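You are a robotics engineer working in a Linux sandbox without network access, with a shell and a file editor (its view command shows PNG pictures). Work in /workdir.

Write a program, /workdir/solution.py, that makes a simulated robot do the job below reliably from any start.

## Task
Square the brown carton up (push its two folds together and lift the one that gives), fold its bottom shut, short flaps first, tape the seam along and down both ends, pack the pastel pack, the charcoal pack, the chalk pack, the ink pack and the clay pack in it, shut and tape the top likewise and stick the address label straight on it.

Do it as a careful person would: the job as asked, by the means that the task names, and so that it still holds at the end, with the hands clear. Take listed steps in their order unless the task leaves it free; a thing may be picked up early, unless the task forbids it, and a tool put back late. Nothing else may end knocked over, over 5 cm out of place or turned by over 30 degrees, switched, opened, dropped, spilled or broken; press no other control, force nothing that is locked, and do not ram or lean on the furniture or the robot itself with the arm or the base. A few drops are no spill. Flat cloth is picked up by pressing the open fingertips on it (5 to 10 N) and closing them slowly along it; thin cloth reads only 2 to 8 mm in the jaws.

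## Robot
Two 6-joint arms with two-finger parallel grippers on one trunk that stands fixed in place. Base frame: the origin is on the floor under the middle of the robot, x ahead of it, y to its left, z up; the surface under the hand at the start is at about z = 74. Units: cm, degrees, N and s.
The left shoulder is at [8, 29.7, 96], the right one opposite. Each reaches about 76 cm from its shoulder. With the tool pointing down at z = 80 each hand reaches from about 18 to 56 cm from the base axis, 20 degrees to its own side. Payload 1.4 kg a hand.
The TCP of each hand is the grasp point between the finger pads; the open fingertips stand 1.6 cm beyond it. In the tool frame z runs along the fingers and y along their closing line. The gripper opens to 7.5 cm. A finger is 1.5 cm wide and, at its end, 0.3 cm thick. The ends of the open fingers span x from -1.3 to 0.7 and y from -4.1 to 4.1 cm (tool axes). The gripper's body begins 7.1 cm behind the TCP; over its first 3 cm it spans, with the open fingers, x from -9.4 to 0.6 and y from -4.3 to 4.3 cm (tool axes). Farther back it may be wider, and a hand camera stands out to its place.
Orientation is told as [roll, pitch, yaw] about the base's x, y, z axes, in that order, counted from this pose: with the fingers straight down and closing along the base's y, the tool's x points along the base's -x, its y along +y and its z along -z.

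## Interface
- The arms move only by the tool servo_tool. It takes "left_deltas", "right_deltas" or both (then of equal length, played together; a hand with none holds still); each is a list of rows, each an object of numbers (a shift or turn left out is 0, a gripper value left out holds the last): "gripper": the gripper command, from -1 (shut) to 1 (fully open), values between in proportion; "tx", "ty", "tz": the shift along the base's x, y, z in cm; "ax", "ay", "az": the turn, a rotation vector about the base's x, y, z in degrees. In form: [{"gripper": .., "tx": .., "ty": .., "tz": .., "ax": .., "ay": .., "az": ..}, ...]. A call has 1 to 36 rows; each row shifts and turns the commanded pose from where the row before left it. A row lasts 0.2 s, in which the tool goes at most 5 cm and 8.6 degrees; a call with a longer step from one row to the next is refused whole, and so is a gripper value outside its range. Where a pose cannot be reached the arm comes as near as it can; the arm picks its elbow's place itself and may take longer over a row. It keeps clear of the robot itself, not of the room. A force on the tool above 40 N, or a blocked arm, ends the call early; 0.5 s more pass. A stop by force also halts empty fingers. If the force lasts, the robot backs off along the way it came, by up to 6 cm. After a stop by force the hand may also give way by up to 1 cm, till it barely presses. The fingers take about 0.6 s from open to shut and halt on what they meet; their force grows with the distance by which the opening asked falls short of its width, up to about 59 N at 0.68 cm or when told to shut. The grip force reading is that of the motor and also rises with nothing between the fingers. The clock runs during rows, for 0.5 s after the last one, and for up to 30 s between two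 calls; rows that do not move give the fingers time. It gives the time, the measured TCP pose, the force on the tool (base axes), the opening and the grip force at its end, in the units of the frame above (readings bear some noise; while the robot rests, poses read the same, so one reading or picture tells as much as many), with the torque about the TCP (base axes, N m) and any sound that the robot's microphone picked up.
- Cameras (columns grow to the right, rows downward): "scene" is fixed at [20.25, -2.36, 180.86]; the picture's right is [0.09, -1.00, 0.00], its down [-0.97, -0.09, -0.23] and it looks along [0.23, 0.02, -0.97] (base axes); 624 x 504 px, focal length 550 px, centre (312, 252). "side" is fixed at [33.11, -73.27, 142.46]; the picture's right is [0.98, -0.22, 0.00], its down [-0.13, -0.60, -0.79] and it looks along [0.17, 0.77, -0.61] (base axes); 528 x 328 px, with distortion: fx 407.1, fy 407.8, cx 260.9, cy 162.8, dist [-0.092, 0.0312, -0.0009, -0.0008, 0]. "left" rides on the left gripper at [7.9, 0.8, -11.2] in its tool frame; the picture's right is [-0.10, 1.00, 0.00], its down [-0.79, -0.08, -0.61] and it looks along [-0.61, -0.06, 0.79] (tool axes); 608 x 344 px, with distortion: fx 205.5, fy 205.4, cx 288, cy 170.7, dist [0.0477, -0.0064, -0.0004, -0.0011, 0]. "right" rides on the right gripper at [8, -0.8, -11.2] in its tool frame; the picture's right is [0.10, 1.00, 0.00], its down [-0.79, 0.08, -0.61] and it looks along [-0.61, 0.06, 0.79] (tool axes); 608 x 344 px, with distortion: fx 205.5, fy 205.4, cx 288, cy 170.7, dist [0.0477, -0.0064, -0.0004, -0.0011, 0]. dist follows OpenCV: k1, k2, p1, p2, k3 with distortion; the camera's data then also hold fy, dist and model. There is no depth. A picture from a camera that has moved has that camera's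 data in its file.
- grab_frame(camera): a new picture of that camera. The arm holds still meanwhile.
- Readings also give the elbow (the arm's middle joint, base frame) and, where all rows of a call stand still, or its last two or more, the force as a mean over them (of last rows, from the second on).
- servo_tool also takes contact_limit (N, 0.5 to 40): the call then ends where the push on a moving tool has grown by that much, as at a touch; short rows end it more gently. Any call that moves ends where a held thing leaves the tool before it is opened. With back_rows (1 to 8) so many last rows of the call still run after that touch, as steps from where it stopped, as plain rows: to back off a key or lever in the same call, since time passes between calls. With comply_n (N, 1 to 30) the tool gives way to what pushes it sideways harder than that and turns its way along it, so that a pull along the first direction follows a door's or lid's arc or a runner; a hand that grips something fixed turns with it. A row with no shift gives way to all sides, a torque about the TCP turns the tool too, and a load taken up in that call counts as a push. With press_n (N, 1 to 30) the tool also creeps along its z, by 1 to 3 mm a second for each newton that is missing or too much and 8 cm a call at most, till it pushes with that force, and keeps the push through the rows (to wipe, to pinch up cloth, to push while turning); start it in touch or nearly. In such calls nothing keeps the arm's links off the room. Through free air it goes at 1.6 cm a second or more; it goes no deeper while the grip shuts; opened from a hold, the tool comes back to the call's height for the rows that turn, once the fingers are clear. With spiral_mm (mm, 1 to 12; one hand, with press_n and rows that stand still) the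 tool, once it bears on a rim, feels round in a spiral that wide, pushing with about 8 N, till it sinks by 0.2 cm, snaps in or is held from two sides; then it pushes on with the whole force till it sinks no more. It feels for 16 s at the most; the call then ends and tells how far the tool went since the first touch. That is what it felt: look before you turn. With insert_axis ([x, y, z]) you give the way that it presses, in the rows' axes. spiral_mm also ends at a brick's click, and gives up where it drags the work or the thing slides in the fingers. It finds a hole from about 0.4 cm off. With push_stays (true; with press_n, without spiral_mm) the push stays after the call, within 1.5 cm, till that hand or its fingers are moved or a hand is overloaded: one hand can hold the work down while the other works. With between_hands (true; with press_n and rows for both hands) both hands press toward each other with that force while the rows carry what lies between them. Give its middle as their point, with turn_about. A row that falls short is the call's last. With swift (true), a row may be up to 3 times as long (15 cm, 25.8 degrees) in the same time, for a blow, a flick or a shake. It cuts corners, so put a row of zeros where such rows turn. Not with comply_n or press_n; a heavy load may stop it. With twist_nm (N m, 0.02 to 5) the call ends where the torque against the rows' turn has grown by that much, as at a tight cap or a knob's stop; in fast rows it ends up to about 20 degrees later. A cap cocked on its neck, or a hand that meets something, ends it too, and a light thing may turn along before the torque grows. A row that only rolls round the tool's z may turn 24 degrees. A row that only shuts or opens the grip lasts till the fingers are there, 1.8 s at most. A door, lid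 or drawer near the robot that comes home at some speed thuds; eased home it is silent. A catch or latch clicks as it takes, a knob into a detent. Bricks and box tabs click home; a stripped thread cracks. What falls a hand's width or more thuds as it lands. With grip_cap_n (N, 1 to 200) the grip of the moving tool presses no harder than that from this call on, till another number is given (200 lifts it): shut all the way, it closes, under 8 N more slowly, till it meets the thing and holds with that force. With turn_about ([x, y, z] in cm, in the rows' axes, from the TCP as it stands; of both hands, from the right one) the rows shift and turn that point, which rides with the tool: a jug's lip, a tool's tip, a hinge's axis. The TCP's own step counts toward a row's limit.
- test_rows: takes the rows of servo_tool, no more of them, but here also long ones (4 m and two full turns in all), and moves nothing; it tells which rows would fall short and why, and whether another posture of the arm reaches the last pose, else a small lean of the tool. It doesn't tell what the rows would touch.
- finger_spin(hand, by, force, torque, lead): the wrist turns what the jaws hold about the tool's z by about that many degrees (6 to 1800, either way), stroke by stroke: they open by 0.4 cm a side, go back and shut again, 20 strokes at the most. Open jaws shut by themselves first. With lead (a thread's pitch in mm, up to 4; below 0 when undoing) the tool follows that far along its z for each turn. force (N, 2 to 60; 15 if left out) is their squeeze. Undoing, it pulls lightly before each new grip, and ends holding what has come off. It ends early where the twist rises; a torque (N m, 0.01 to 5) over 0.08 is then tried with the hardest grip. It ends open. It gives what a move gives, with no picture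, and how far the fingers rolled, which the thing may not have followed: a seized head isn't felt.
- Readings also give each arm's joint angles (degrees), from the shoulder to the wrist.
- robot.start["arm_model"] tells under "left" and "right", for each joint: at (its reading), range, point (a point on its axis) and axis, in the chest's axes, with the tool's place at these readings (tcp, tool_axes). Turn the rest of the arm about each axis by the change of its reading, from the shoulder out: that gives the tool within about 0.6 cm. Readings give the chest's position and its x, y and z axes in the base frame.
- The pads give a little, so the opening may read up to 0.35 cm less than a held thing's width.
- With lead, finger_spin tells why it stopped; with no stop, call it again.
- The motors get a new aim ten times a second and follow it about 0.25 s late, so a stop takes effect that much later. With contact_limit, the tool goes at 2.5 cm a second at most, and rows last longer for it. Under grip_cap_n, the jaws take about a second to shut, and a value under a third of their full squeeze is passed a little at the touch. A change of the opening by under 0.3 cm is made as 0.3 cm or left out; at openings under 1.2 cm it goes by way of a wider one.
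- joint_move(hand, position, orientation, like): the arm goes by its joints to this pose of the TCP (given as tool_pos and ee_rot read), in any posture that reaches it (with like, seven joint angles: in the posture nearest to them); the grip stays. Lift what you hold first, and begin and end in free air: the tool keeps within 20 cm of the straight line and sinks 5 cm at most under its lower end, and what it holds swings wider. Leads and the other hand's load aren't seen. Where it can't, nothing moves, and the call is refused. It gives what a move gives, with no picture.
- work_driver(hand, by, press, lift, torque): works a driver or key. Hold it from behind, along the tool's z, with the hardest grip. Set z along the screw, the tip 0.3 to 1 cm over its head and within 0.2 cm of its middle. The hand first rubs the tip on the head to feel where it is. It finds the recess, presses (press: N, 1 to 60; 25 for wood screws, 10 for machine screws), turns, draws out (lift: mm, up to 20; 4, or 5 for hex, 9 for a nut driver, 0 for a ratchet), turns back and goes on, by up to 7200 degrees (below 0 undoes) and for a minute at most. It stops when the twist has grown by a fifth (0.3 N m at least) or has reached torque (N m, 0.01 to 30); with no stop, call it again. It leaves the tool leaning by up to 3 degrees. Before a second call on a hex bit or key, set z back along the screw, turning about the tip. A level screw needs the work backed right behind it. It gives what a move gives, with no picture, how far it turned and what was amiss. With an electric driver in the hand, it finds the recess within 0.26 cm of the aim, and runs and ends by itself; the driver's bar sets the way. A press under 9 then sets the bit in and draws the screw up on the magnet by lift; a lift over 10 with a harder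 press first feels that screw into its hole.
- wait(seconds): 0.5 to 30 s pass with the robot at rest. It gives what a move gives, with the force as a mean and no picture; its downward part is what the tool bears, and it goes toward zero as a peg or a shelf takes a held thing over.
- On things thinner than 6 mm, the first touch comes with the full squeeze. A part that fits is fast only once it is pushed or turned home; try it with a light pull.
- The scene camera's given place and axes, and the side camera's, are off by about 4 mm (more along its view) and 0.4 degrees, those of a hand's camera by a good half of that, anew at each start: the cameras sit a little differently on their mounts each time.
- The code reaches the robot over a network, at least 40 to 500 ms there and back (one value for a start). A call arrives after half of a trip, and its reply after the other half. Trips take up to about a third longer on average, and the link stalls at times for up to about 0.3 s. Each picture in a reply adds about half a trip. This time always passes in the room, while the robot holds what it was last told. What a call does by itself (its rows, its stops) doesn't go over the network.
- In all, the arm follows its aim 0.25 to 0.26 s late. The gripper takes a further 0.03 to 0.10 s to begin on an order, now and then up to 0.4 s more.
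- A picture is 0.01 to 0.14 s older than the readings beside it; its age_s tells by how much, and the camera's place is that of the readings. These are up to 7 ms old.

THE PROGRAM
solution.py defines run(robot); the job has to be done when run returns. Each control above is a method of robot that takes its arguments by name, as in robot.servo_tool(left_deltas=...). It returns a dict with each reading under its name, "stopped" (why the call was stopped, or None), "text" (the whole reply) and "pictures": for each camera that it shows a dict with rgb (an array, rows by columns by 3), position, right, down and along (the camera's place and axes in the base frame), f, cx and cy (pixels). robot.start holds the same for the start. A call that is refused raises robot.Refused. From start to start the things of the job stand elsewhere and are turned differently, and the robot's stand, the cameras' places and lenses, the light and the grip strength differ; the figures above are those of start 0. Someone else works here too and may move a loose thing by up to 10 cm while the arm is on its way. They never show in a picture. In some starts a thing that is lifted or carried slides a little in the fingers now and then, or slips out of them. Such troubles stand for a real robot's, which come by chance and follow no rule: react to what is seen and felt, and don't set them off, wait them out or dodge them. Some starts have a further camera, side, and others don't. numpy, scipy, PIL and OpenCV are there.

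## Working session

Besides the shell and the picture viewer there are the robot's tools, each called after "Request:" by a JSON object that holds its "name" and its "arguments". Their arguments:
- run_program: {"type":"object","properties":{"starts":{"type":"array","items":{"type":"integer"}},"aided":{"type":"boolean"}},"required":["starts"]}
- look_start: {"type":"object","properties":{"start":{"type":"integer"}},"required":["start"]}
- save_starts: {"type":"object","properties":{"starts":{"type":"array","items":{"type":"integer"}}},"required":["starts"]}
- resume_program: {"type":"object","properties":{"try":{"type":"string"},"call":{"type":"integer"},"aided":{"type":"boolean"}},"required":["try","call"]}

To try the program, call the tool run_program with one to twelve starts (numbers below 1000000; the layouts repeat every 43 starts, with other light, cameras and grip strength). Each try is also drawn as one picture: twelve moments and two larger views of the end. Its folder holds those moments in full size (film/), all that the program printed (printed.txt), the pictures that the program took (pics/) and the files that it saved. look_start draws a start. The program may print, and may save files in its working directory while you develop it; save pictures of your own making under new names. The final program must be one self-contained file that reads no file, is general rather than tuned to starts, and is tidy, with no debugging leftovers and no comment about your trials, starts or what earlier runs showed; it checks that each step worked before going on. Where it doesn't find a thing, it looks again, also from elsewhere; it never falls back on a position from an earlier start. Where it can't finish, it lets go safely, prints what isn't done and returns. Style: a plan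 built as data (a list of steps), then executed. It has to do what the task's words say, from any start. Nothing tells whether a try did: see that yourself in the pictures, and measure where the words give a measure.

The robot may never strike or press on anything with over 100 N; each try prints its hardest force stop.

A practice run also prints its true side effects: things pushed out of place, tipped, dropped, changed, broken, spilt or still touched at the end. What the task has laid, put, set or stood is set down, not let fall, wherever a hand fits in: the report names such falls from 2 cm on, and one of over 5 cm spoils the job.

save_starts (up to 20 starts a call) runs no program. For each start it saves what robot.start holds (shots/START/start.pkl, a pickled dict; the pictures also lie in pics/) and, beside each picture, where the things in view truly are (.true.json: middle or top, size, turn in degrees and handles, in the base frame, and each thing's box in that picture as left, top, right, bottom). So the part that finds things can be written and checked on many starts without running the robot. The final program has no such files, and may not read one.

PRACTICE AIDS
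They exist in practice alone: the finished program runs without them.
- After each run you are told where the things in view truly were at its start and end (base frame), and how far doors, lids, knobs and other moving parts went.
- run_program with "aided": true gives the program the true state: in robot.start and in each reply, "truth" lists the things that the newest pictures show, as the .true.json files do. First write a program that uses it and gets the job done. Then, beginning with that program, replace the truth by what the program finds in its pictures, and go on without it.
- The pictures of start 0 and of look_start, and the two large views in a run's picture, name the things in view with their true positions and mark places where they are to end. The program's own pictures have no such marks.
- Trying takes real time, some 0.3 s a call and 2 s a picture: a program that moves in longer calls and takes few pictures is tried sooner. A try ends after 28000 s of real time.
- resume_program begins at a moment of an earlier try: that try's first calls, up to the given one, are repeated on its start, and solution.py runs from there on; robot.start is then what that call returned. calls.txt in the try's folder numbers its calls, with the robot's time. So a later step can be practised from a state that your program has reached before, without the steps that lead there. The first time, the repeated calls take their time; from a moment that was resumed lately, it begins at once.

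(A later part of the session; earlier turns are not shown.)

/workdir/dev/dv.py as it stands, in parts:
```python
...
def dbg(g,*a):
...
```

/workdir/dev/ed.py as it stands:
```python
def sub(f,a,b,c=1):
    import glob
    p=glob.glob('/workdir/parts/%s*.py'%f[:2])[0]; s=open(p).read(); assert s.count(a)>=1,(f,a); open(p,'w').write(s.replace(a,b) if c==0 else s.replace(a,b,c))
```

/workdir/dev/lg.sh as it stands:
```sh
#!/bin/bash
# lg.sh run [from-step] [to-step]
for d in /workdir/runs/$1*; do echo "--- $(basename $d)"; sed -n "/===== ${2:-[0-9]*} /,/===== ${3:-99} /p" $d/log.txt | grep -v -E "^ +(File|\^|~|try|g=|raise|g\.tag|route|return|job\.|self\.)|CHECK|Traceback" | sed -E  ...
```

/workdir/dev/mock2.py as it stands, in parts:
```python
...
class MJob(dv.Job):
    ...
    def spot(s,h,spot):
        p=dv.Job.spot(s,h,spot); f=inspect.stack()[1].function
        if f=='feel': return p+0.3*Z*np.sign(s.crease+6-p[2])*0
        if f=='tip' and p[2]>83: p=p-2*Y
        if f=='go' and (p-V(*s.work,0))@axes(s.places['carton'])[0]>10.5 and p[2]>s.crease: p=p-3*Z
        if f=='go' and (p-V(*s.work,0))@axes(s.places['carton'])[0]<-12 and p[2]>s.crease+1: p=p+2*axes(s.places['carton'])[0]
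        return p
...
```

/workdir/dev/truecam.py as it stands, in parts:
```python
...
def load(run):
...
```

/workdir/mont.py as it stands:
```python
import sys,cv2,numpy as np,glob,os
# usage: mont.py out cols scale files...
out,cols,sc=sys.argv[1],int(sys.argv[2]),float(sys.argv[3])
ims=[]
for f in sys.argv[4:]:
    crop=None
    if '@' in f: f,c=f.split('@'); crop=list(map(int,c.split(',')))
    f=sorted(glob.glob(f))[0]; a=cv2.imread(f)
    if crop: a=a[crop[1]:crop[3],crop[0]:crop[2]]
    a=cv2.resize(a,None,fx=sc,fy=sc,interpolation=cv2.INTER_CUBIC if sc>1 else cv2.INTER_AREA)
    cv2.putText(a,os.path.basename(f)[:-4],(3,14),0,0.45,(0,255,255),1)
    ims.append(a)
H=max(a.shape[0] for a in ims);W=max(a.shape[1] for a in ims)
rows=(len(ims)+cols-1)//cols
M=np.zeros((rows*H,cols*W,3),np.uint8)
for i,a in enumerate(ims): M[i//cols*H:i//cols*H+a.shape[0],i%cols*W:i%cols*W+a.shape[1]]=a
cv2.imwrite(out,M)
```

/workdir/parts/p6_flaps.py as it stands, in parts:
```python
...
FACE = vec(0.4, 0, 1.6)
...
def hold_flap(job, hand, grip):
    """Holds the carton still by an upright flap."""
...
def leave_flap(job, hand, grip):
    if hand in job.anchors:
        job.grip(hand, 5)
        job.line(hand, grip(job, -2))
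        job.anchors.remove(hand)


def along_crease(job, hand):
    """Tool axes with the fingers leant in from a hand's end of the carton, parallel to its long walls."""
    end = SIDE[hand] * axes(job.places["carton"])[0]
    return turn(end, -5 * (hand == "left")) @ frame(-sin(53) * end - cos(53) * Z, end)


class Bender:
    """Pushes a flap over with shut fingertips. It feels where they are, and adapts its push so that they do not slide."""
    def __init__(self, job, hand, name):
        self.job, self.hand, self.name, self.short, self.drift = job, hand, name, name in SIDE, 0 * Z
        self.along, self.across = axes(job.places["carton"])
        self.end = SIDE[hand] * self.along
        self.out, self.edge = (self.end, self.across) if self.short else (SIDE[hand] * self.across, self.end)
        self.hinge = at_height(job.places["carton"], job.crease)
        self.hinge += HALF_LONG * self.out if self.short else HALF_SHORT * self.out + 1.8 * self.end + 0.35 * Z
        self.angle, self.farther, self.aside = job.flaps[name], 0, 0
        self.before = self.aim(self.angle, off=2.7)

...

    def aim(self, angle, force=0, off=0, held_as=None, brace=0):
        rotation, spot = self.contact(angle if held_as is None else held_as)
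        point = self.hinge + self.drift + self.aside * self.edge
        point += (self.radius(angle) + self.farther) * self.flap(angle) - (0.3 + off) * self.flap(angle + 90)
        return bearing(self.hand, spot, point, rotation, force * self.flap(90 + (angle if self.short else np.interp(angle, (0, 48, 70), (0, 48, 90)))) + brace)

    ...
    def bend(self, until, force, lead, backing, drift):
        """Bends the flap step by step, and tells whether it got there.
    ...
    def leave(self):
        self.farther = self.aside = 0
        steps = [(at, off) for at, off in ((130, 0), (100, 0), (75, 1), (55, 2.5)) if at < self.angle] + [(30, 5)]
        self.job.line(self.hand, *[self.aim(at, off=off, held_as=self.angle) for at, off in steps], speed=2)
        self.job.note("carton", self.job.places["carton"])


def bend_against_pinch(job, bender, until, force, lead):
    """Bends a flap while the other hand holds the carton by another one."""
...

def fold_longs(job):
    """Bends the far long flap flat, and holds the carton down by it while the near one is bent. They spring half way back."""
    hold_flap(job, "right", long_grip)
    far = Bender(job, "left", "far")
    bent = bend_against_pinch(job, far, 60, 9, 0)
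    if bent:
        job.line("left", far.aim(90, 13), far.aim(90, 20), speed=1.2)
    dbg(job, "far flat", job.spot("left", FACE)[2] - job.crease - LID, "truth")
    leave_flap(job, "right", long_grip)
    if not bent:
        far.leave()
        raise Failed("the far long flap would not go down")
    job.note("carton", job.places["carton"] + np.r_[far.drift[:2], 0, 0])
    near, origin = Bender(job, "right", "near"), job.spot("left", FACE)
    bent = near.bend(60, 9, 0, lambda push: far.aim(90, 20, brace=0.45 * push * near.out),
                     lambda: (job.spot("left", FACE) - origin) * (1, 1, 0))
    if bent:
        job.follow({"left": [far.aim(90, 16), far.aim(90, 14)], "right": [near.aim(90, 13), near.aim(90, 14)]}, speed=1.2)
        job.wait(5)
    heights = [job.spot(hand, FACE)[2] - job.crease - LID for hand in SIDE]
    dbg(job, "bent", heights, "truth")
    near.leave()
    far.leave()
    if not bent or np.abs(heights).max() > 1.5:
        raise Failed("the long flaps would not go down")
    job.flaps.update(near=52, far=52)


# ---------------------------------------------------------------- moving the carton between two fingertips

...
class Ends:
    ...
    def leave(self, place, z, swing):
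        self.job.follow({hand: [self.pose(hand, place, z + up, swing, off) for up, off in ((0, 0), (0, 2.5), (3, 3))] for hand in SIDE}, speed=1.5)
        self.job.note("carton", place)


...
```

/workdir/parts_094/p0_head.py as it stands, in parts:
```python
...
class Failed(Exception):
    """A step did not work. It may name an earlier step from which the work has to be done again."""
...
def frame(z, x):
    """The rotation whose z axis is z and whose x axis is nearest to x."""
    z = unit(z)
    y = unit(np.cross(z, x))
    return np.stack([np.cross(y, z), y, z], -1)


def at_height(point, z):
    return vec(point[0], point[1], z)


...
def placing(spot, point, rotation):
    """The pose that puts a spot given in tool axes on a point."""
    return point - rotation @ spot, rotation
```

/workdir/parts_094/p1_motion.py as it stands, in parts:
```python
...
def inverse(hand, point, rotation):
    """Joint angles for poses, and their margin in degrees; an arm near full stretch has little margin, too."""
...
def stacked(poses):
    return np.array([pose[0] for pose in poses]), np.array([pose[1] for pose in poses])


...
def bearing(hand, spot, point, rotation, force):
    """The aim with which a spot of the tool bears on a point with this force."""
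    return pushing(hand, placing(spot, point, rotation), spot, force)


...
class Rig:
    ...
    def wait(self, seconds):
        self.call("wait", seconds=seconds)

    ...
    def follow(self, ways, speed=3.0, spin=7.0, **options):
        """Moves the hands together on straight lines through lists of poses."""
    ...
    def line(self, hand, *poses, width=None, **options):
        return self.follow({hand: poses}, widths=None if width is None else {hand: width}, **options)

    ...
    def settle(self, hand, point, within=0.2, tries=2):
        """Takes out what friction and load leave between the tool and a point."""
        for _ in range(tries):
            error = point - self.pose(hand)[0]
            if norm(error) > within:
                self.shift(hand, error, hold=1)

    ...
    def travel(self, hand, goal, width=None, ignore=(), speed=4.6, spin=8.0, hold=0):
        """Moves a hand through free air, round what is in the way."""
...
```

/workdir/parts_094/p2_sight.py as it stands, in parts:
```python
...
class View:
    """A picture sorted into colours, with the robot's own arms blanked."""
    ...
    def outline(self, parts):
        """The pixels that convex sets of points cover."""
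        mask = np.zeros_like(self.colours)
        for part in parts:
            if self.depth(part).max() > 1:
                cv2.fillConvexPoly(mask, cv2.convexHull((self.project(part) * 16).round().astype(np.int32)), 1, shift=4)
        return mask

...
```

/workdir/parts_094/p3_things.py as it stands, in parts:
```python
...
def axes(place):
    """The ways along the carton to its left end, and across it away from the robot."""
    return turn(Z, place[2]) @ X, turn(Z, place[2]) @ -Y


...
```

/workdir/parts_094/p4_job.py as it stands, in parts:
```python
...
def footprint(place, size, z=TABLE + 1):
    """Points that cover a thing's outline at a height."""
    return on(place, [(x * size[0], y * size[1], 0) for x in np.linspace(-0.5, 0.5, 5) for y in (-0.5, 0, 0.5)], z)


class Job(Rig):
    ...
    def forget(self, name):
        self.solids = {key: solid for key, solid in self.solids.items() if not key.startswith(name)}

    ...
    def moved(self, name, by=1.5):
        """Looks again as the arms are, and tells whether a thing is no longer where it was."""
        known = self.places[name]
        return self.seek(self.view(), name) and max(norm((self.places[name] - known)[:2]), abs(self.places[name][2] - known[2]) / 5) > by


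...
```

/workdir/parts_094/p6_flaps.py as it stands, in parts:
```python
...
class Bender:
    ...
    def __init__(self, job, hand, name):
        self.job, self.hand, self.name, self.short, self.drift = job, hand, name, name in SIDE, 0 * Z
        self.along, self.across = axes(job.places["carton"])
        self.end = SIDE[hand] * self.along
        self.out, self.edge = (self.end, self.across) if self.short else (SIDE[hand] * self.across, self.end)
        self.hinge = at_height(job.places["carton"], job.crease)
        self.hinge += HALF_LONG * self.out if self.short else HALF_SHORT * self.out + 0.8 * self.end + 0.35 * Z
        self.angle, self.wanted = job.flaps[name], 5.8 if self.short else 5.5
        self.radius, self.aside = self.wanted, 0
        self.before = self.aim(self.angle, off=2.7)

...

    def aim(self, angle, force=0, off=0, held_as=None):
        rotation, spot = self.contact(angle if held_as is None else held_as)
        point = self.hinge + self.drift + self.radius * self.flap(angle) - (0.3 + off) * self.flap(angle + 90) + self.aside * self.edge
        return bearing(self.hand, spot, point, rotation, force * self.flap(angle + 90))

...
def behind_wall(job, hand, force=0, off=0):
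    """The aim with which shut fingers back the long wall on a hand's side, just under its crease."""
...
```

```bash
cd /workdir/dev && export OMP_NUM_THREADS=1
cat > t1.py <<'EOF'
from dv import *
class R: start=pickle.load(open('../shots/0/start.pkl','rb'))
g=Job(R); g.forget('things')
def far_grip(job, depth, angle=0, lean=75):
    along, across = axes(job.places["carton"])
    flap = cos(angle) * Z - sin(angle) * across
    point = at_height(job.places["carton"], job.crease + 0.35) + HALF_SHORT * across + 5.3 * flap + (HALF_LONG - 0.75*depth) * along
    return placing(TIP, point, frame(-sin(lean) * along - cos(lean) * flap, along))
for lean in (65,75,85):
 for crease in (91.3,84.3):
  for pl in((40.5,0,105),(43.5,0,105),(39,-1,95),(41,2,115),(43.5,2,90)):
    g.crease=crease; g.places['carton']=vec(*pl)
    P=[far_grip(g,-2.5,0,lean)]+[far_grip(g,4.5,a,lean) for a in(0,30,60,90)]+[far_grip(g,-2.5,45,lean)]
    q,m=inverse('left',*stacked(P)); print(lean,crease,pl,m.round(),q[1].round(),q[4].round())
EOF
python3 t1.py
```

```text
65 91.3 (40.5, 0, 105) [ 28.  33.  39.  17. -24.  23.] [ 10.  12. 109.  17.  35. -42.] [  28.   39.  163. -112.   68.  -90.]
65 91.3 (43.5, 0, 105) [ 28.  32.  46.  24. -17.  29.] [  9.  19. 101.  19.  34. -43.] [  25.   38.  157. -105.   65.  -90.]
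65 91.3 (39, -1, 95) [ 24.  28.  38.  21. -20.  30.] [ 12.  20.  97.  31.  30. -55.] [  23.   38.  160. -108.   53.  -90.]
65 91.3 (41, 2, 115) [ 32.  38.  32.  12. -29.  15.] [  8.   3. 121.   6.  40. -33.] [  34.   40.  167. -117.   84.  -90.]
65 91.3 (43.5, 2, 90) [ 9. 13. 28. 32. -9. 23.] [  7.  39.  67.  60.  26. -74.] [ 11.  38. 149. -97.  36. -90.]
65 84.3 (40.5, 0, 105) [ 28.  33.  31.   6. -41.  16.] [ 10.  19. 118.   1.  35. -42.] [  28.   64.  155. -129.   68.  -90.]
65 84.3 (43.5, 0, 105) [ 28.  32.  38.  11. -33.  22.] [  9.  25. 110.   5.  34. -43.] [  25.   61.  150. -121.   65.  -90.]
65 84.3 (39, -1, 95) [ 24.  28.  38.  13. -37.  24.] [ 12.  26. 106.  17.  30. -55.] [  23.   63.  152. -125.   53.  -90.]
65 84.3 (41, 2, 115) [ 32.  38.  23.   0. -47.   7.] [  8.  11. 130. -11.  40. -33.] [  34.   67.  158. -135.   84.  -90.]
65 84.3 (43.5, 2, 90) [ 15.  19.  28.  29. -23.  23.] [  7.  41.  79.  46.  26. -74.] [  11.   59.  142. -111.   36.  -90.]
75 91.3 (40.5, 0, 105) [ 18.  25.  35.  18. -21.  21.] [  7.  12. 119.  -6.  27. -32.] [  21.   38.  161. -109.   51.  -90.]
75 91.3 (43.5, 0, 105) [ 19.  24.  34.  24. -14.  28.] [  7.  18. 111.  -3.  26. -33.] [  18.   38.  155. -102.   48.  -90.]
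75 91.3 (39, -1, 95) [ 14.  18.  26.  23. -16.  20.] [  9.  19. 107.  12.  20. -46.] [  17.   38.  156. -104.   37.  -90.]
75 91.3 (41, 2, 115) [ 24.  31.  26.  11. -29.  12.] [  5.   4. 131. -16.  33. -24.] [  25.   40.  167. -117.   65.  -90.]
75 91.3 (43.5, 2, 90) [ 7. 14. 16. 19. -4. 11.] [  5.  38.  74.  51.  16. -72.] [  7.  39. 143. -92.  22. -90.]
75 84.3 (40.5, 0, 105) [ 18.  25.  29.  -2. -38.  17.] [  7.  21. 126. -22.  27. -32.] [  21.   63.  153. -126.   51.  -90.]
75 84.3 (43.5, 0, 105) [ 19.  24.  34.   4. -30.  24.] [  7.  26. 118. -18.  26. -33.] [  18.   60.  148. -118.   48.  -90.]
75 84.3 (39, -1, 95) [ 14.  18.  26.   7. -32.  20.] [  9.  27. 114.  -3.  20. -46.] [  17.   61.  149. -120.   37.  -90.]
75 84.3 (41, 2, 115) [ 24.  31.  20. -11. -47.   7.] [  5.  15. 138. -35.  33. -24.] [  25.   67.  158. -135.   65.  -90.]
75 84.3 (43.5, 2, 90) [ 13.  14.  16.  19. -17.  11.] [  5.  42.  83.  37.  16. -72.] [   7.   58.  137. -105.   22.  -90.]
85 91.3 (40.5, 0, 105) [ 11.  19.  25.  11. -17.  17.] [  5.  16. 129. -41.  21. -13.] [  14.   38.  157. -105.   34.  -90.]
85 91.3 (43.5, 0, 105) [ 11.  18.  24.  14. -10.  17.] [  5.  21. 121. -38.  20. -14.] [ 13.  38. 150. -98.  33. -90.]
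85 91.3 (39, -1, 95) [  5.  11.  15.  17. -11.   8.] [  7.  21. 119. -27.  13. -22.] [ 12.  38. 151. -99.  22. -90.]
85 91.3 (41, 2, 115) [ 17.  26.  22.   6. -25.  11.] [  3.   9. 140. -48.  28.  -9.] [  17.   39.  164. -113.   47.  -90.]
85 91.3 (43.5, 2, 90) [-22.   4.   5.   7.   1. -31.] [  3.  36.  86.  26.   6. -59.] [  4.  41. 136. -87.   9. -90.]
85 84.3 (40.5, 0, 105) [ 11.  19.  14. -11. -33.   4.] [  5.  29. 132. -57.  21. -13.] [  14.   61.  150. -121.   34.  -90.]
85 84.3 (43.5, 0, 105) [ 11.  18.  18.  -4. -25.   9.] [  5.  33. 125. -53.  20. -14.] [  13.   59.  144. -113.   33.  -90.]
85 84.3 (39, -1, 95) [  5.  11.  15.  -2. -25.   8.] [  7.  32. 123. -42.  13. -22.] [  12.   59.  144. -113.   22.  -90.]
85 84.3 (41, 2, 115) [ 17.  21.   5. -21. -43. -11.] [  3.  25. 143. -67.  28.  -9.] [  17.   65.  156. -131.   47.  -90.]
85 84.3 (43.5, 2, 90) [ -9.   4.   5.   7. -11. -31.] [  3.  43.  92.  14.   6. -59.] [  4.  59. 130. -99.   9. -90.]
```

```bash
cd /workdir/dev && export OMP_NUM_THREADS=1
cat > e1.py <<'EOF'
from ed import *
p='/workdir/parts/p6_flaps.py'; s=open(p).read()
a=s.index('def fold_longs'); b=s.index('# ---------------------------------------------------------------- moving the carton')
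new='''def behind_wall(job, force=0, off=0, up=0):
    """The aim with which the left hand's shut fingers back the far wall at its crease."""
    along, across = axes(job.places["carton"])
    point = at_height(job.places["carton"], job.crease - 2 + up) + 0.8 * along + (HALF_SHORT + 1.4 + off) * across
    return bearing("left", FACE, point, along_crease(job, "left"), -force * (across + 0.25 * Z))


def press_long(job, bender, bent):
    """Holds a bent long flap flat till its crease has set. It springs half way back."""
    if bent:
        job.line(bender.hand, bender.aim(90, 12), speed=1.2)
        job.wait(5)
    height = job.spot(bender.hand, FACE)[2] - job.crease - LID
    dbg(job, "flat", height, "truth")
    bender.leave()
    if not bent or abs(height) > 1.5:
        raise Failed(f"the {bender.name} long flap would not go down")
    job.flaps[bender.name] = 52


def fold_far(job):
    hold_flap(job, "right", long_grip)
    bender = Bender(job, "left", "far")
    press_long(job, bender, bend_against_pinch(job, bender, 60, 9, 0))


def fold_near(job):
    job.moved("carton")
    job.travel("left", behind_wall(job, 0, 2.5, 4), width=0, hold=1)
    job.line("left", behind_wall(job, 0, 2.5), hold=1, speed=1.5)
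    job.settle("left", behind_wall(job, 0, 2.5)[0], 0.3, 1)
    job.line("left", behind_wall(job), behind_wall(job, 1.5), speed=1, hold=1)
    dbg(job, "backed", job.spot("left", FACE) - behind_wall(job)[0] - behind_wall(job)[1] @ FACE, "truth")
    leave_flap(job, "right", long_grip)
    bender, origin = Bender(job, "right", "near"), job.spot("left", FACE)
    bent = bender.bend(60, 9, 0, lambda push: behind_wall(job, 0.75 * push), lambda: (job.spot("left", FACE) - origin) @ bender.out * bender.out)
    job.follow({"left": [behind_wall(job)], "right": [bender.aim(90, 12) if bent else job.aim["right"]]}, speed=1.2)
    job.line("left", behind_wall(job, 0, 3), behind_wall(job, 0, 3, 6))
    press_long(job, bender, bent)


'''
s=s[:a]+new+s[b:]
open(p,'w').write(s)
sub('p6','HALF_SHORT * self.out + 1.8 * self.end','HALF_SHORT * self.out + 0.8 * self.end')
sub('p6',', held_as=None, brace=0):',', held_as=None):'); sub('p6',' + brace)',')')
for w in("bottom","top"): sub('p9','''    ("fold the %s's long flaps", fold_longs),'''%w,'''    ("fold the %s's far long flap", fold_far),
    ("fold the %s's near long flap", fold_near),'''%(w,w))
EOF
python3 e1.py; LAST=10 python3 mock2.py 39 | tail -1
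```

```text
39 f23 W[40  0] t244
```

Request:
{"name": "resume_program", "arguments": {"try": "090_start39", "call": 155, "aided": true}}

```text
start 39: the program ran to its end; ended at 482 s after 165 calls; force stops 0; side effects: none; picture: runs/099_start39/film.png
truly, at the start (base frame, cm): brown carton middle [33.1, 3.2, 74.2], turned -80.0 degrees; pastel pack middle [41.2, 26.0, 75.2], turned -178.0 degrees; brown carton inside top [28.7, 2.5, 81.8], turned -80.0 degrees; charcoal pack middle [30.7, 37.0, 75.1], turned 94.0 degrees; chalk pack middle [55.1, 13.8, 75.4], turned -60.0 degrees; ink pack middle [63.8, 33.4, 76.0], turned -92.0 degrees; clay pack middle [63.3, 2.5, 75.2], turned -75.0 degrees; address label middle [68.5, -21.7, 81.5], turned -100.0 degrees; brown carton front bottom flap middle [24.3, 1.8, 74.2], turned to 0.0 degrees (shut 90.0, open 0.0); brown carton left bottom flap middle [24.1, 5.3, 74.8], turned to 0.0 degrees (shut 90.0, open 0.0); brown carton back bottom flap middle [26.8, -13.0, 75.1], turned to 0.0 degrees (shut 90.0, open 0.0); brown carton left wall middle [32.5, 6.7, 74.8], turned to 2.0 degrees (shut 90.0, open 0.0); brown carton back wall middle [35.6, -11.5, 75.1], turned to 178.0 degrees (shut 90.0, open 0.0); brown carton right bottom flap middle [27.8, -16.4, 74.4], turned to -0.0 degrees (shut 90.0, open 0.0); brown carton right wall middle [36.2, -15.0, 74.4], turned to 2.0 degrees (shut 90.0, open 0.0); brown carton front top flap middle [41.8, 4.7, 74.2], turned to 0.0 degrees (shut 90.0, open 0.0)
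truly, at the end (base frame, cm): brown carton middle [47.6, 8.7, 86.6], turned 169.0 degrees; pastel pack middle [41.2, 26.0, 75.2], turned -178.0 degrees; brown carton inside top [46.2, 1.2, 91.1], turned 169.0 degrees; charcoal pack middle [30.7, 37.0, 75.1], turned 94.0 degrees; chalk pack middle [55.3, 14.2, 75.4], turned -61.0 degrees; ink pack middle [63.8, 33.4, 76.0], turned -92.0 degrees; clay pack middle [63.3, 2.5, 75.2], turned -75.0 degrees; address label middle [68.5, -21.7, 81.5], turned -100.0 degrees; red tape gun middle [35.6, -37.6, 76.9], turned 34.0 degrees; yellow t-shirt middle [48.1, -52.8, 77.2], its own corners (two of the hem, then the upper outer ends) [[48.9, -64.4, 74.2], [51.4, -50.5, 74.1], [43.4, -51.8, 74.1], [50.9, -56.8, 76.3]], the middle of its top edge [47.1, -60.8, 77.8], 20% lying open; brown carton right wall middle [34.9, 3.4, 86.6], turned to 87.4 degrees (shut 90.0, open 0.0); brown carton right bottom flap middle [38.6, 2.5, 91.1], turned to 92.8 degrees (shut 90.0, open 0.0); brown carton front bottom flap middle [46.9, 5.0, 91.7], turned to 90.5 degrees (shut 90.0, open 0.0); brown carton right top flap middle [34.9, 3.4, 78.2], turned to -0.0 degrees (shut 90.0, open 0.0); brown carton front top flap middle [47.7, 8.7, 77.8], turned to -0.2 degrees (shut 90.0, open 0.0); brown carton back bottom flap middle [44.8, -2.5, 91.7], turned to 90.3 degrees (shut 90.0, open 0.0)
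truly, parts that move: brown carton front bottom flap turns from 90 (shut) to 0 (open) degrees: 0 at the start, -3.4 to 90.5 on the way, 90.5 at the end; brown carton left bottom flap turns from 90 (shut) to 0 (open) degrees: 0 at the start, 0 to 98.7 on the way, 98.7 at the end; brown carton back bottom flap turns from 90 (shut) to 0 (open) degrees: 0 at the start, 0 to 90.4 on the way, 90.3 at the end; brown carton left wall turns from 90 (shut) to 0 (open) degrees: 2 at the start, 2 to 92.4 on the way, 87.4 at the end; brown carton back wall turns from 90 (shut) to 0 (open) degrees: 178 at the start, 87.6 to 178 on the way, 92.6 at the end; brown carton right bottom flap turns from 90 (shut) to 0 (open) degrees: -0 at the start, -0 to 93.4 on the way, 92.8 at the end; brown carton right wall turns from 90 (shut) to 0 (open) degrees: 2 at the start, 2 to 92.4 on the way, 87.4 at the end; brown carton front top flap turns from 90 (shut) to 0 (open) degrees: 0 at the start, -3.3 to 8.3 on the way, -0.2 at the end
```

```bash
cd /workdir && dev/lg.sh 099
```

```text
--- 099_start39
===== 9 fold the bottom's far long flap
[159 t278] far 25 33 4.7 0.3 9 0.0 -0.5 | c [38.8 -1.5 86.7] yaw 106 shear 92 fb24 lb98 rb93
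[161 t279] far 43 38 4.7 0.3 8.0 0.3 -0.9 | c [38.5 -1.6 86.7] yaw 106 shear 92 bb3 fb28 lb98 rb93
[163 t280] far 48 41 4.6 0.3 8.6 0.5 -1.0 | c [38.4 -1.6 86.7] yaw 106 shear 92 bb3 fb30 ft-3 lb98 rb93
[165 t281] far 51 42 4.6 0.2 9.5 0.5 -1.0 | c [38.4 -1.6 86.7] yaw 106 shear 92 bb3 fb31 ft-3 lb98 rb93
[167 t282] far 52 48 4.6 0.2 10.6 0.5 -1.0 | c [38.4 -1.5 86.7] yaw 106 shear 92 bb3 fb40 ft-3 lb98 rb93
[169 t283] far 58 63 4.7 0.2 11.0 0.5 -1.0 | c [38.4 -1.6 86.7] yaw 106 shear 92 bb3 fb60 ft-3 lb98 rb93
[173 t291] flat 0.2 | c [38.8 -1.5 86.7] yaw 105 shear 92 fb90 lb98 rb93
===== 10 fold the bottom's near long flap
[175 t294] seek carton [39. -1.2 105.7 93.2] err [0.1 0.3 0.7] shear 92 fb52 lb98 rb93
[180 t302] backed [0.8 0.2 -0.4] | c [38.9 -1.5 86.8] yaw 105 shear 92 fb53 lb98 rb93
[186 t311] near 25 27 5.9 -0.1 9 0.0 0.3 | c [39.2 -1.7 86.6] yaw 112 shear 87 bb26 fb54 lb98 rb93
[188 t313] near 37 39 5.8 -0.2 8.7 -0.1 0.3 | c [39.2 -1.8 86.6] yaw 112 shear 87 bb39 fb54 lb98 rb93
[190 t314] near 49 49 5.7 -0.2 8.5 -0.3 0.2 | c [39.2 -1.8 86.6] yaw 112 shear 87 bb49 fb54 lb98 rb93
[192 t316] near 59 58 4.7 -0.1 8.5 -0.7 0.2 | c [39.2 -1.8 86.6] yaw 112 shear 87 bb58 fb54 lb98 rb93
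[194 t317] near 65 62 4.1 -0.0 8.7 -0.7 0.2 | c [39.2 -1.8 86.6] yaw 112 shear 87 bb62 fb54 lb98 rb93
[199 t326] flat 0.3 | c [40. -1.4 86.6] yaw 112 shear 87 bb75 bt-4 fb52 lb98 rb93
===== 11 turn the bottom to the gun
[201 t328] seek carton [39.7 -1.5 111.5 87.6] err [-0.3 0.2 -0.5] shear 87 bb43 fb52 lb98 rb93
[204 t337] seek carton [39.7 -1.4 110.9 88.4] err [-0.3 0.2 -1.1] shear 87 bb43 fb52 lb98 rb93
[211 t348] seek carton [41.6 1.1 151.9 87.8] err [-0.3 0.1 -1.1] shear 87 bb43 fb52 lb98 rb93
===== 12 tape the bottom
[212 t348] seek gun None 
[215 t357] seek gun [28.8 -44.1 33.2] err [-0. -0.3 1.2]
[217 t361] seek gun [28.3 -44. 32.8] err [-0.5 -0.2 0.8]
[222 t367] gun taken 2.2 | c [41.8 1. 86.6] yaw 153 shear 87 bb43 fb52 rb93
[224 t369] lifted | handle [0.8 0. -0.2] centre-handle [9.3 1.8 -0. ]
[225 t369] seek carton [41.6 1.1 152.3 88.2] err [-0.2 0.1 -0.7] shear 87 bb43 fb52 rb93
[227 t373] seek carton [41.5 1.2 151.4 88.6] err [-0.3 0.2 -1.6] shear 87 bb43 fb52 lb98 rb93
[235 t383] seam -0.4 | c [41.8 1.2 86.6] yaw 153 shear 87 bb90 fb90 lb98 rb93
[236 t383] seek carton [41.8 1.3 151.4 88.4] err [-0. 0.2 -1.6] shear 87 bb90 fb90 lb98 rb93
[239 t391] roller [-17. -2.5 70. ] [-15.9 -3.8 -0.8] | true [-15.9 -4.5 -1. 73.6] F [-2. -1.4 -4.2]
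[241 t396] roller [-12.6 -4.9 70. 7. ] [-12.2 -7.3 -1.2] | true [-12.8 -7.8 -1.5 73.6] F [11.2 -2.5 -3.4]
[243 t398] roller [-12.2 -5.3 70. 5. 3. ] [-12.3 -7. -0.7] | true [-13. -7.4 -0.9 72.4] F [6.6 -3.4 -3.3]
[245 t399] roller [-12.2 -4.1 70. 5. 3. ] [-12.2 -5.7 0.8] | true [-12.9 -6.2 0.4 71.6] F [4.1 -3.4 -5.1]
[247 t400] roller [-12.2 -2.9 70. 5. 3. ] [-12.1 -4.9 0.8] | true [-12.7 -5.5 0.2 72.1] F [3.6 -2.4 -6.9]
[249 t401] roller [-12.2 -1.7 70. 5. 3. ] [-11.9 -3.5 0.6] | true [-12.6 -4.1 0.2 71.6] F [3.6 -1.9 -7. ]
 SOUND [250] heard: rip
[251 t402] roller [-12.2 -0.5 70. 5. 3. ] [-11.8 -2.1 0.6] | true [-12.5 -2.5 0.5 71.4] F [2.5 -1.8 -6.2]
[253 t404] roller [-12.2 0.7 70. 3.5 3. ] [-12. -0.6 0.6] | true [-12.4 -1.2 0.4 71.4] F [2. -1.6 -5.8]
[255 t405] roller [-12.2 1.9 70. 3.5 3. ] [-11.5 1. 0.9] | true [-11.7 0.7 1. 71.6] F [1. -1. -6.]
[257 t406] roller [-12.2 3.1 70. 3.5 3. ] [-9. 1.7 0.7] | true [-9.1 1.1 1. 75.1] F [0.1 -0.7 -5.3]
 SOUND [258] heard: rip
[259 t410] roller [-10. 1.2 68. 0. -5. ] [-9.2 1.4 -0.4] | true [-9.3 1.1 0. 70.1] F [1.5 0.8 5.9]
[261 t411] roller [-8.1 1.2 66. 0.5 -5. ] [-8.5 1.4 -0.5] | true [-8.7 1.1 -0.3 66.7] F [2.6 0.8 5.2]
 SOUND [262] heard: rip
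[263 t413] roller [-6.3 1.2 66. 0.5 -5. ] [-7. 1.4 -0.4] | true [-7.3 1.2 -0.1 65.2] F [2.7 0.8 3.7]
[265 t414] roller [-4.5 1.2 66. 0.5 -5. ] [-5.4 1.4 -0.1] | true [-5.8 1.2 0.1 65. ] F [2.8 0.6 3.8]
 SOUND [268] heard: rip, rip
[269 t421] roller [-1. 1.2 62. 0.5 -5. ] [-1.4 1.4 -0.1] | true [-1.7 1.1 0.2 61.8] F [2.4 2.2 4.2]
 SOUND [270] heard: rip
[271 t424] roller [2.5 1.2 55. 0.5 -5. ] [2.5 1.3 -0. ] | true [2.1 1.1 0.3 55. ] F [1.6 2.7 4.4]
 SOUND [272] heard: rip
[273 t426] roller [6. 1.2 48. 0.5 -5. ] [6.4 1.3 -0.5] | true [6. 1.1 -0.1 48.7] F [0.5 -0.5 3.1]
[278 t436] roller [7. 1.2 38. 0. -5. ] [6.9 1.2 -0.6] | true [6.4 1. 0.1 38. ] F [-0.1 0.1 2.2]
[280 t437] roller [7.8 1.2 38. 0. -5. ] [7.2 1.1 -0.6] | true [6.6 1. -0.1 36.8] F [0.5 -1.7 2.5]
[282 t438] roller [8.6 1.2 38. 0. -5. ] [7.5 1.1 -0.6] | true [6.9 1.1 -0.1 35.4] F [0.8 -2.6 1.3]
 SOUND [283] heard: rip
[284 t439] roller [9.4 1.2 38. 0. -5. ] [8.1 1.1 -0.3] | true [7.6 1.1 0.4 35.2] F [0.1 -3.9 0.2]
[286 t441] roller [10.2 1.2 38. 0. -5. ] [8.9 1.1 -0. ] | true [8.4 1.1 0.7 35.2] F [0. -3.8 0.4]
 SOUND [287] heard: rip
[288 t442] roller [11. 1.2 38. 0. -5. ] [9.8 1.1 0.1] | true [9.2 1. 0.6 35.4] F [1. -3.1 0.4]
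[290 t443] roller [11.8 1.2 38. 0. -5. ] [10.8 1.1 0.1] | true [10.2 1. 0.9 35.3] F [0.8 -3.3 0.3]
[292 t444] roller [12.6 1.2 38. 0. -5. ] [11.9 1. 0.2] | true [12.3 0.3 1.1 37.4] F [-0.9 -3.5 1.1]
[294 t445] roller [13.4 1.2 38. 0. -5. ] [14.7 -2.7 -0.2] | true [14.2 -3.1 0.8 40.3] F [0.9 -1.9 -4.8]
[296 t447] roller [13.5 1.2 38. ] [13.8 -1.1 -0.1] | true [13.1 -1.3 1.3 37.4] F [1.2 -2.2 -5.3]
 SOUND [297] heard: rip
[298 t450] roller [12.8 0. 38. -10. ] [11.6 0.2 0.1] | true [12. -0.3 1.2 35.3] F [-6.9 4.8 -1.5]
 SOUND [299] heard: rip, snap
[300 t451] roller [12.8 -2. 38. -10. ] [4.9 1.4 -5.2] | true [4.5 1.3 -4.2 24.2] F [-0.2 0.2 -2.4]
[302 t453] roller [12.8 -4. 38. -10. ] [4. 1.3 -4.5] | true [3.5 1.4 -3.5 20.4] F [-1. -1.6 0.7]
[304 t454] roller [12.8 -5.5 38. -10. ] [3.7 1.1 -4.3] | true [3.3 1.5 -3.5 19.1] F [-0.1 0. 3. ]
[306 t456] roller [12.8 -5.5 55. -7. ] [1.5 1. -2.5] | true [1.4 1.3 -2.9 35.3] F [-0.2 -1.1 2.3]
 SOUND [307] heard: rip
[308 t459] roller [14.4 -5. 57. ] [8.3 1.2 3.1] | true [7.9 1.1 2.7 46.3] F [0.7 -1.1 6.2]
 SOUND [310] heard: snap
[312 t467] roller [8.9 8. 45. ] [9.7 5.3 0.5] | true [9.6 5. 1.4 45. ] F [-0.1 0.1 -6. ]
[318 t481] seek carton [46. 1.4 167. 87.6] 
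[320 t481] tape [0. 0.9 1. 1. 1. ] | c None yaw 169 shear 87 bb90 fb90 rb93
dv.Failed: the tape does not cover the seam
```

```bash
cd /workdir/runs/099_start39 && ls p0*png | tail -4; python3 ../../mont.py ../../v/m.png 2 4 $(ls p0*s12_scene.png | tail -1)@200,160,400,320
```

```text
p009_s12_scene.png
p010_s12_scene.png
p011_s12_scene.png
p012_s12_scene.png
```

View /workdir/v/m.png

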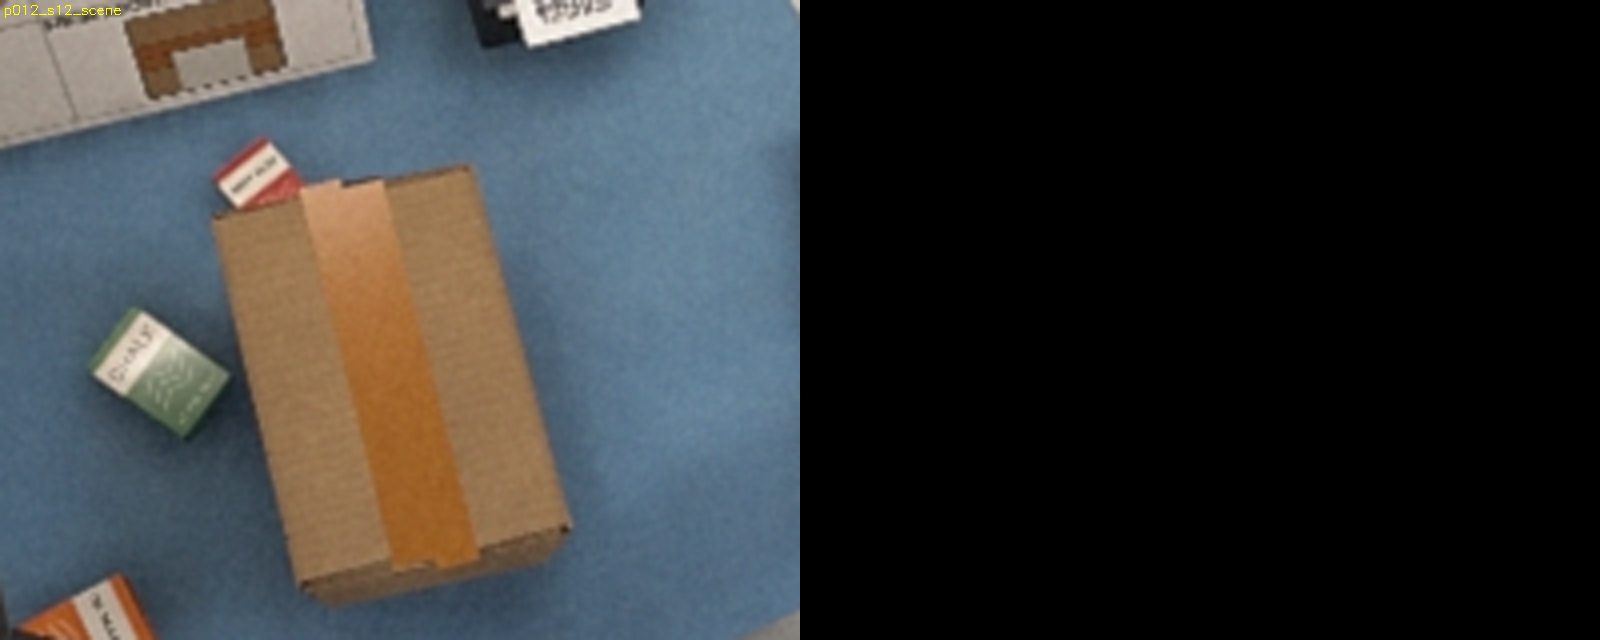

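```bash
cd /workdir/dev && export OMP_NUM_THREADS=1 && cat > t2.py <<'EOF'
from dv import *
d=pickle.load(open('../runs/099_start39/p012_s12_scene.pkl','rb')); v=View(d['P']); place=vec(46,1.4,167)
def tone(v,pts):
    m=v.outline([pts])>0; return np.log(np.median(v.rgb[m],0)+4.)
for s in range(-10,11,2):
    t=[tone(v,footprint((*on(place,(s,b,0))[:2],place[2]),(1.8,2),91.85)) for b in(0,-5,5)]
    print(s,t[0]-t[1],t[0]-t[2],t[1]-t[2])
EOF
python3 t2.py; grep -l . ../runs/063*/*.txt | head -3; sed -n 1,200p ../runs/063*/printed.txt | cut -c1-170 | tail -32
```

```text
-10 [0.24 0.21 0.26] [0.22 0.19 0.23] [-0.02 -0.02 -0.02]
-8 [0.18 0.11 0.1 ] [0.17 0.11 0.09] [-0.01 -0.01 -0.01]
-6 [ 0.13  0.02 -0.09] [ 0.12  0.01 -0.12] [-0.01 -0.02 -0.03]
-4 [ 0.13 -0.03 -0.23] [ 0.09 -0.07 -0.26] [-0.04 -0.04 -0.04]
-2 [ 0.11 -0.06 -0.37] [ 0.07 -0.1  -0.41] [-0.04 -0.04 -0.04]
0 [ 0.09 -0.11 -0.48] [ 0.07 -0.13 -0.49] [-0.02 -0.02 -0.01]
2 [ 0.06 -0.14 -0.58] [ 0.06 -0.15 -0.58] [ 0.   -0.01  0.  ]
4 [ 0.04 -0.17 -0.65] [ 0.05 -0.15 -0.63] [0.01 0.02 0.01]
6 [ 0.04 -0.17 -0.67] [ 0.03 -0.18 -0.68] [-0.01 -0.01 -0.01]
8 [ 0.05 -0.17 -0.66] [ 0.03 -0.19 -0.68] [-0.02 -0.02 -0.02]
10 [ 0.05 -0.18 -0.72] [ 0.04 -0.19 -0.73] [-0.01 -0.01 -0.01]
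../runs/063_start39/calls.txt
../runs/063_start39/printed.txt
   SOUND [211] heard: rip
211 want [ 7.   1.2 38.   0.  -5. ] got [ 6.7  1.1  0.4 38.3] true [ 8.1  1.1 -1.7 40.2] F -0.3 3.3
213 want [ 7.8  1.2 38.   0.  -5. ] got [ 7.   1.1  0.2 37.1] true [ 8.5  1.  -1.9 39.3] F -1.7 3.0
215 want [ 8.6  1.2 38.   0.  -5. ] got [ 7.3  1.2  0.1 36.4] true [ 8.7  1.  -2.  38.2] F -2.5 1.1
217 want [ 9.4  1.2 38.   0.  -5. ] got [ 8.1  1.2  0.2 36. ] true [ 9.4  1.1 -1.9 37.7] F -2.7 1.2
219 want [10.2  1.2 38.   0.  -5. ] got [ 9.   1.2  0.2 36.1] true [10.4  1.1 -2.1 38.1] F -2.8 1.4
221 want [11.   1.2 38.   0.  -5. ] got [ 9.9  1.2  0.2 36.4] true [11.5  1.1 -1.9 38.7] F -2.5 0.9
223 want [11.8  1.2 38.   0.  -5. ] got [13.  -2.4  0.1 41.4] true [14.5 -2.7 -1.5 43.2] F -2.2 -5.0
225 want [11.5  1.2 38.   0.   0. ] got [11.9 -1.3  0.1 38.7] true [13.4 -1.7 -1.4 40.4] F -0.9 -5.3
227 want [10.8  0.  38.  -4.   0. ] got [10.7 -1.   0.1 37.1] true [12.8 -1.4 -1.8 39.5] F 4.0 -2.6
229 want [ 10.8   0.   38.  -10.    0. ] got [ 9.6 -0.7 -0.  35.8] true [11.7 -1.3 -1.9 38.8] F 8.3 -4.2
   SOUND [231] heard: rip
231 want [ 10.8  -1.   38.  -10.    0. ] got [ 9.1 -1.1 -0.2 35.3] true [11.6 -1.8 -2.1 38.8] F 8.8 -1.7
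   SOUND [233] heard: rip
233 want [ 10.8  -2.   38.  -10.    0. ] got [ 9.1 -1.7 -0.2 35.6] true [11.5 -2.4 -2.4 38.7] F 7.8 -2.0
235 want [ 10.8  -3.   38.  -10.    0. ] got [ 9.1 -2.3 -0.2 35.8] true [11.5 -3.  -2.4 39.4] F 7.1 -2.1
237 want [ 10.8  -4.   38.  -10.    0. ] got [ 9.1 -3.1 -0.2 35.8] true [11.5 -3.8 -2.4 39.6] F 7.4 -1.6
   SOUND [239] heard: rip
239 want [ 10.8  -5.   38.  -10.    0. ] got [ 9.1 -4.1 -0.2 35.9] true [11.5 -4.7 -2.4 39.6] F 6.9 -2.2
   SOUND [241] heard: snap
241 want [10.8 -5.  55.  -7.   0. ] got [ 9.3 -5.1 -0.  51.2] true [11.8 -5.4 -1.7 54.3] F 8.4 -2.8
243 want [19.  7. 55.  0.  0.] got [19.7  6.1  0.8 57. ] true [22.   5.7 -0.8 59.8] F -1.9 -6.5
```

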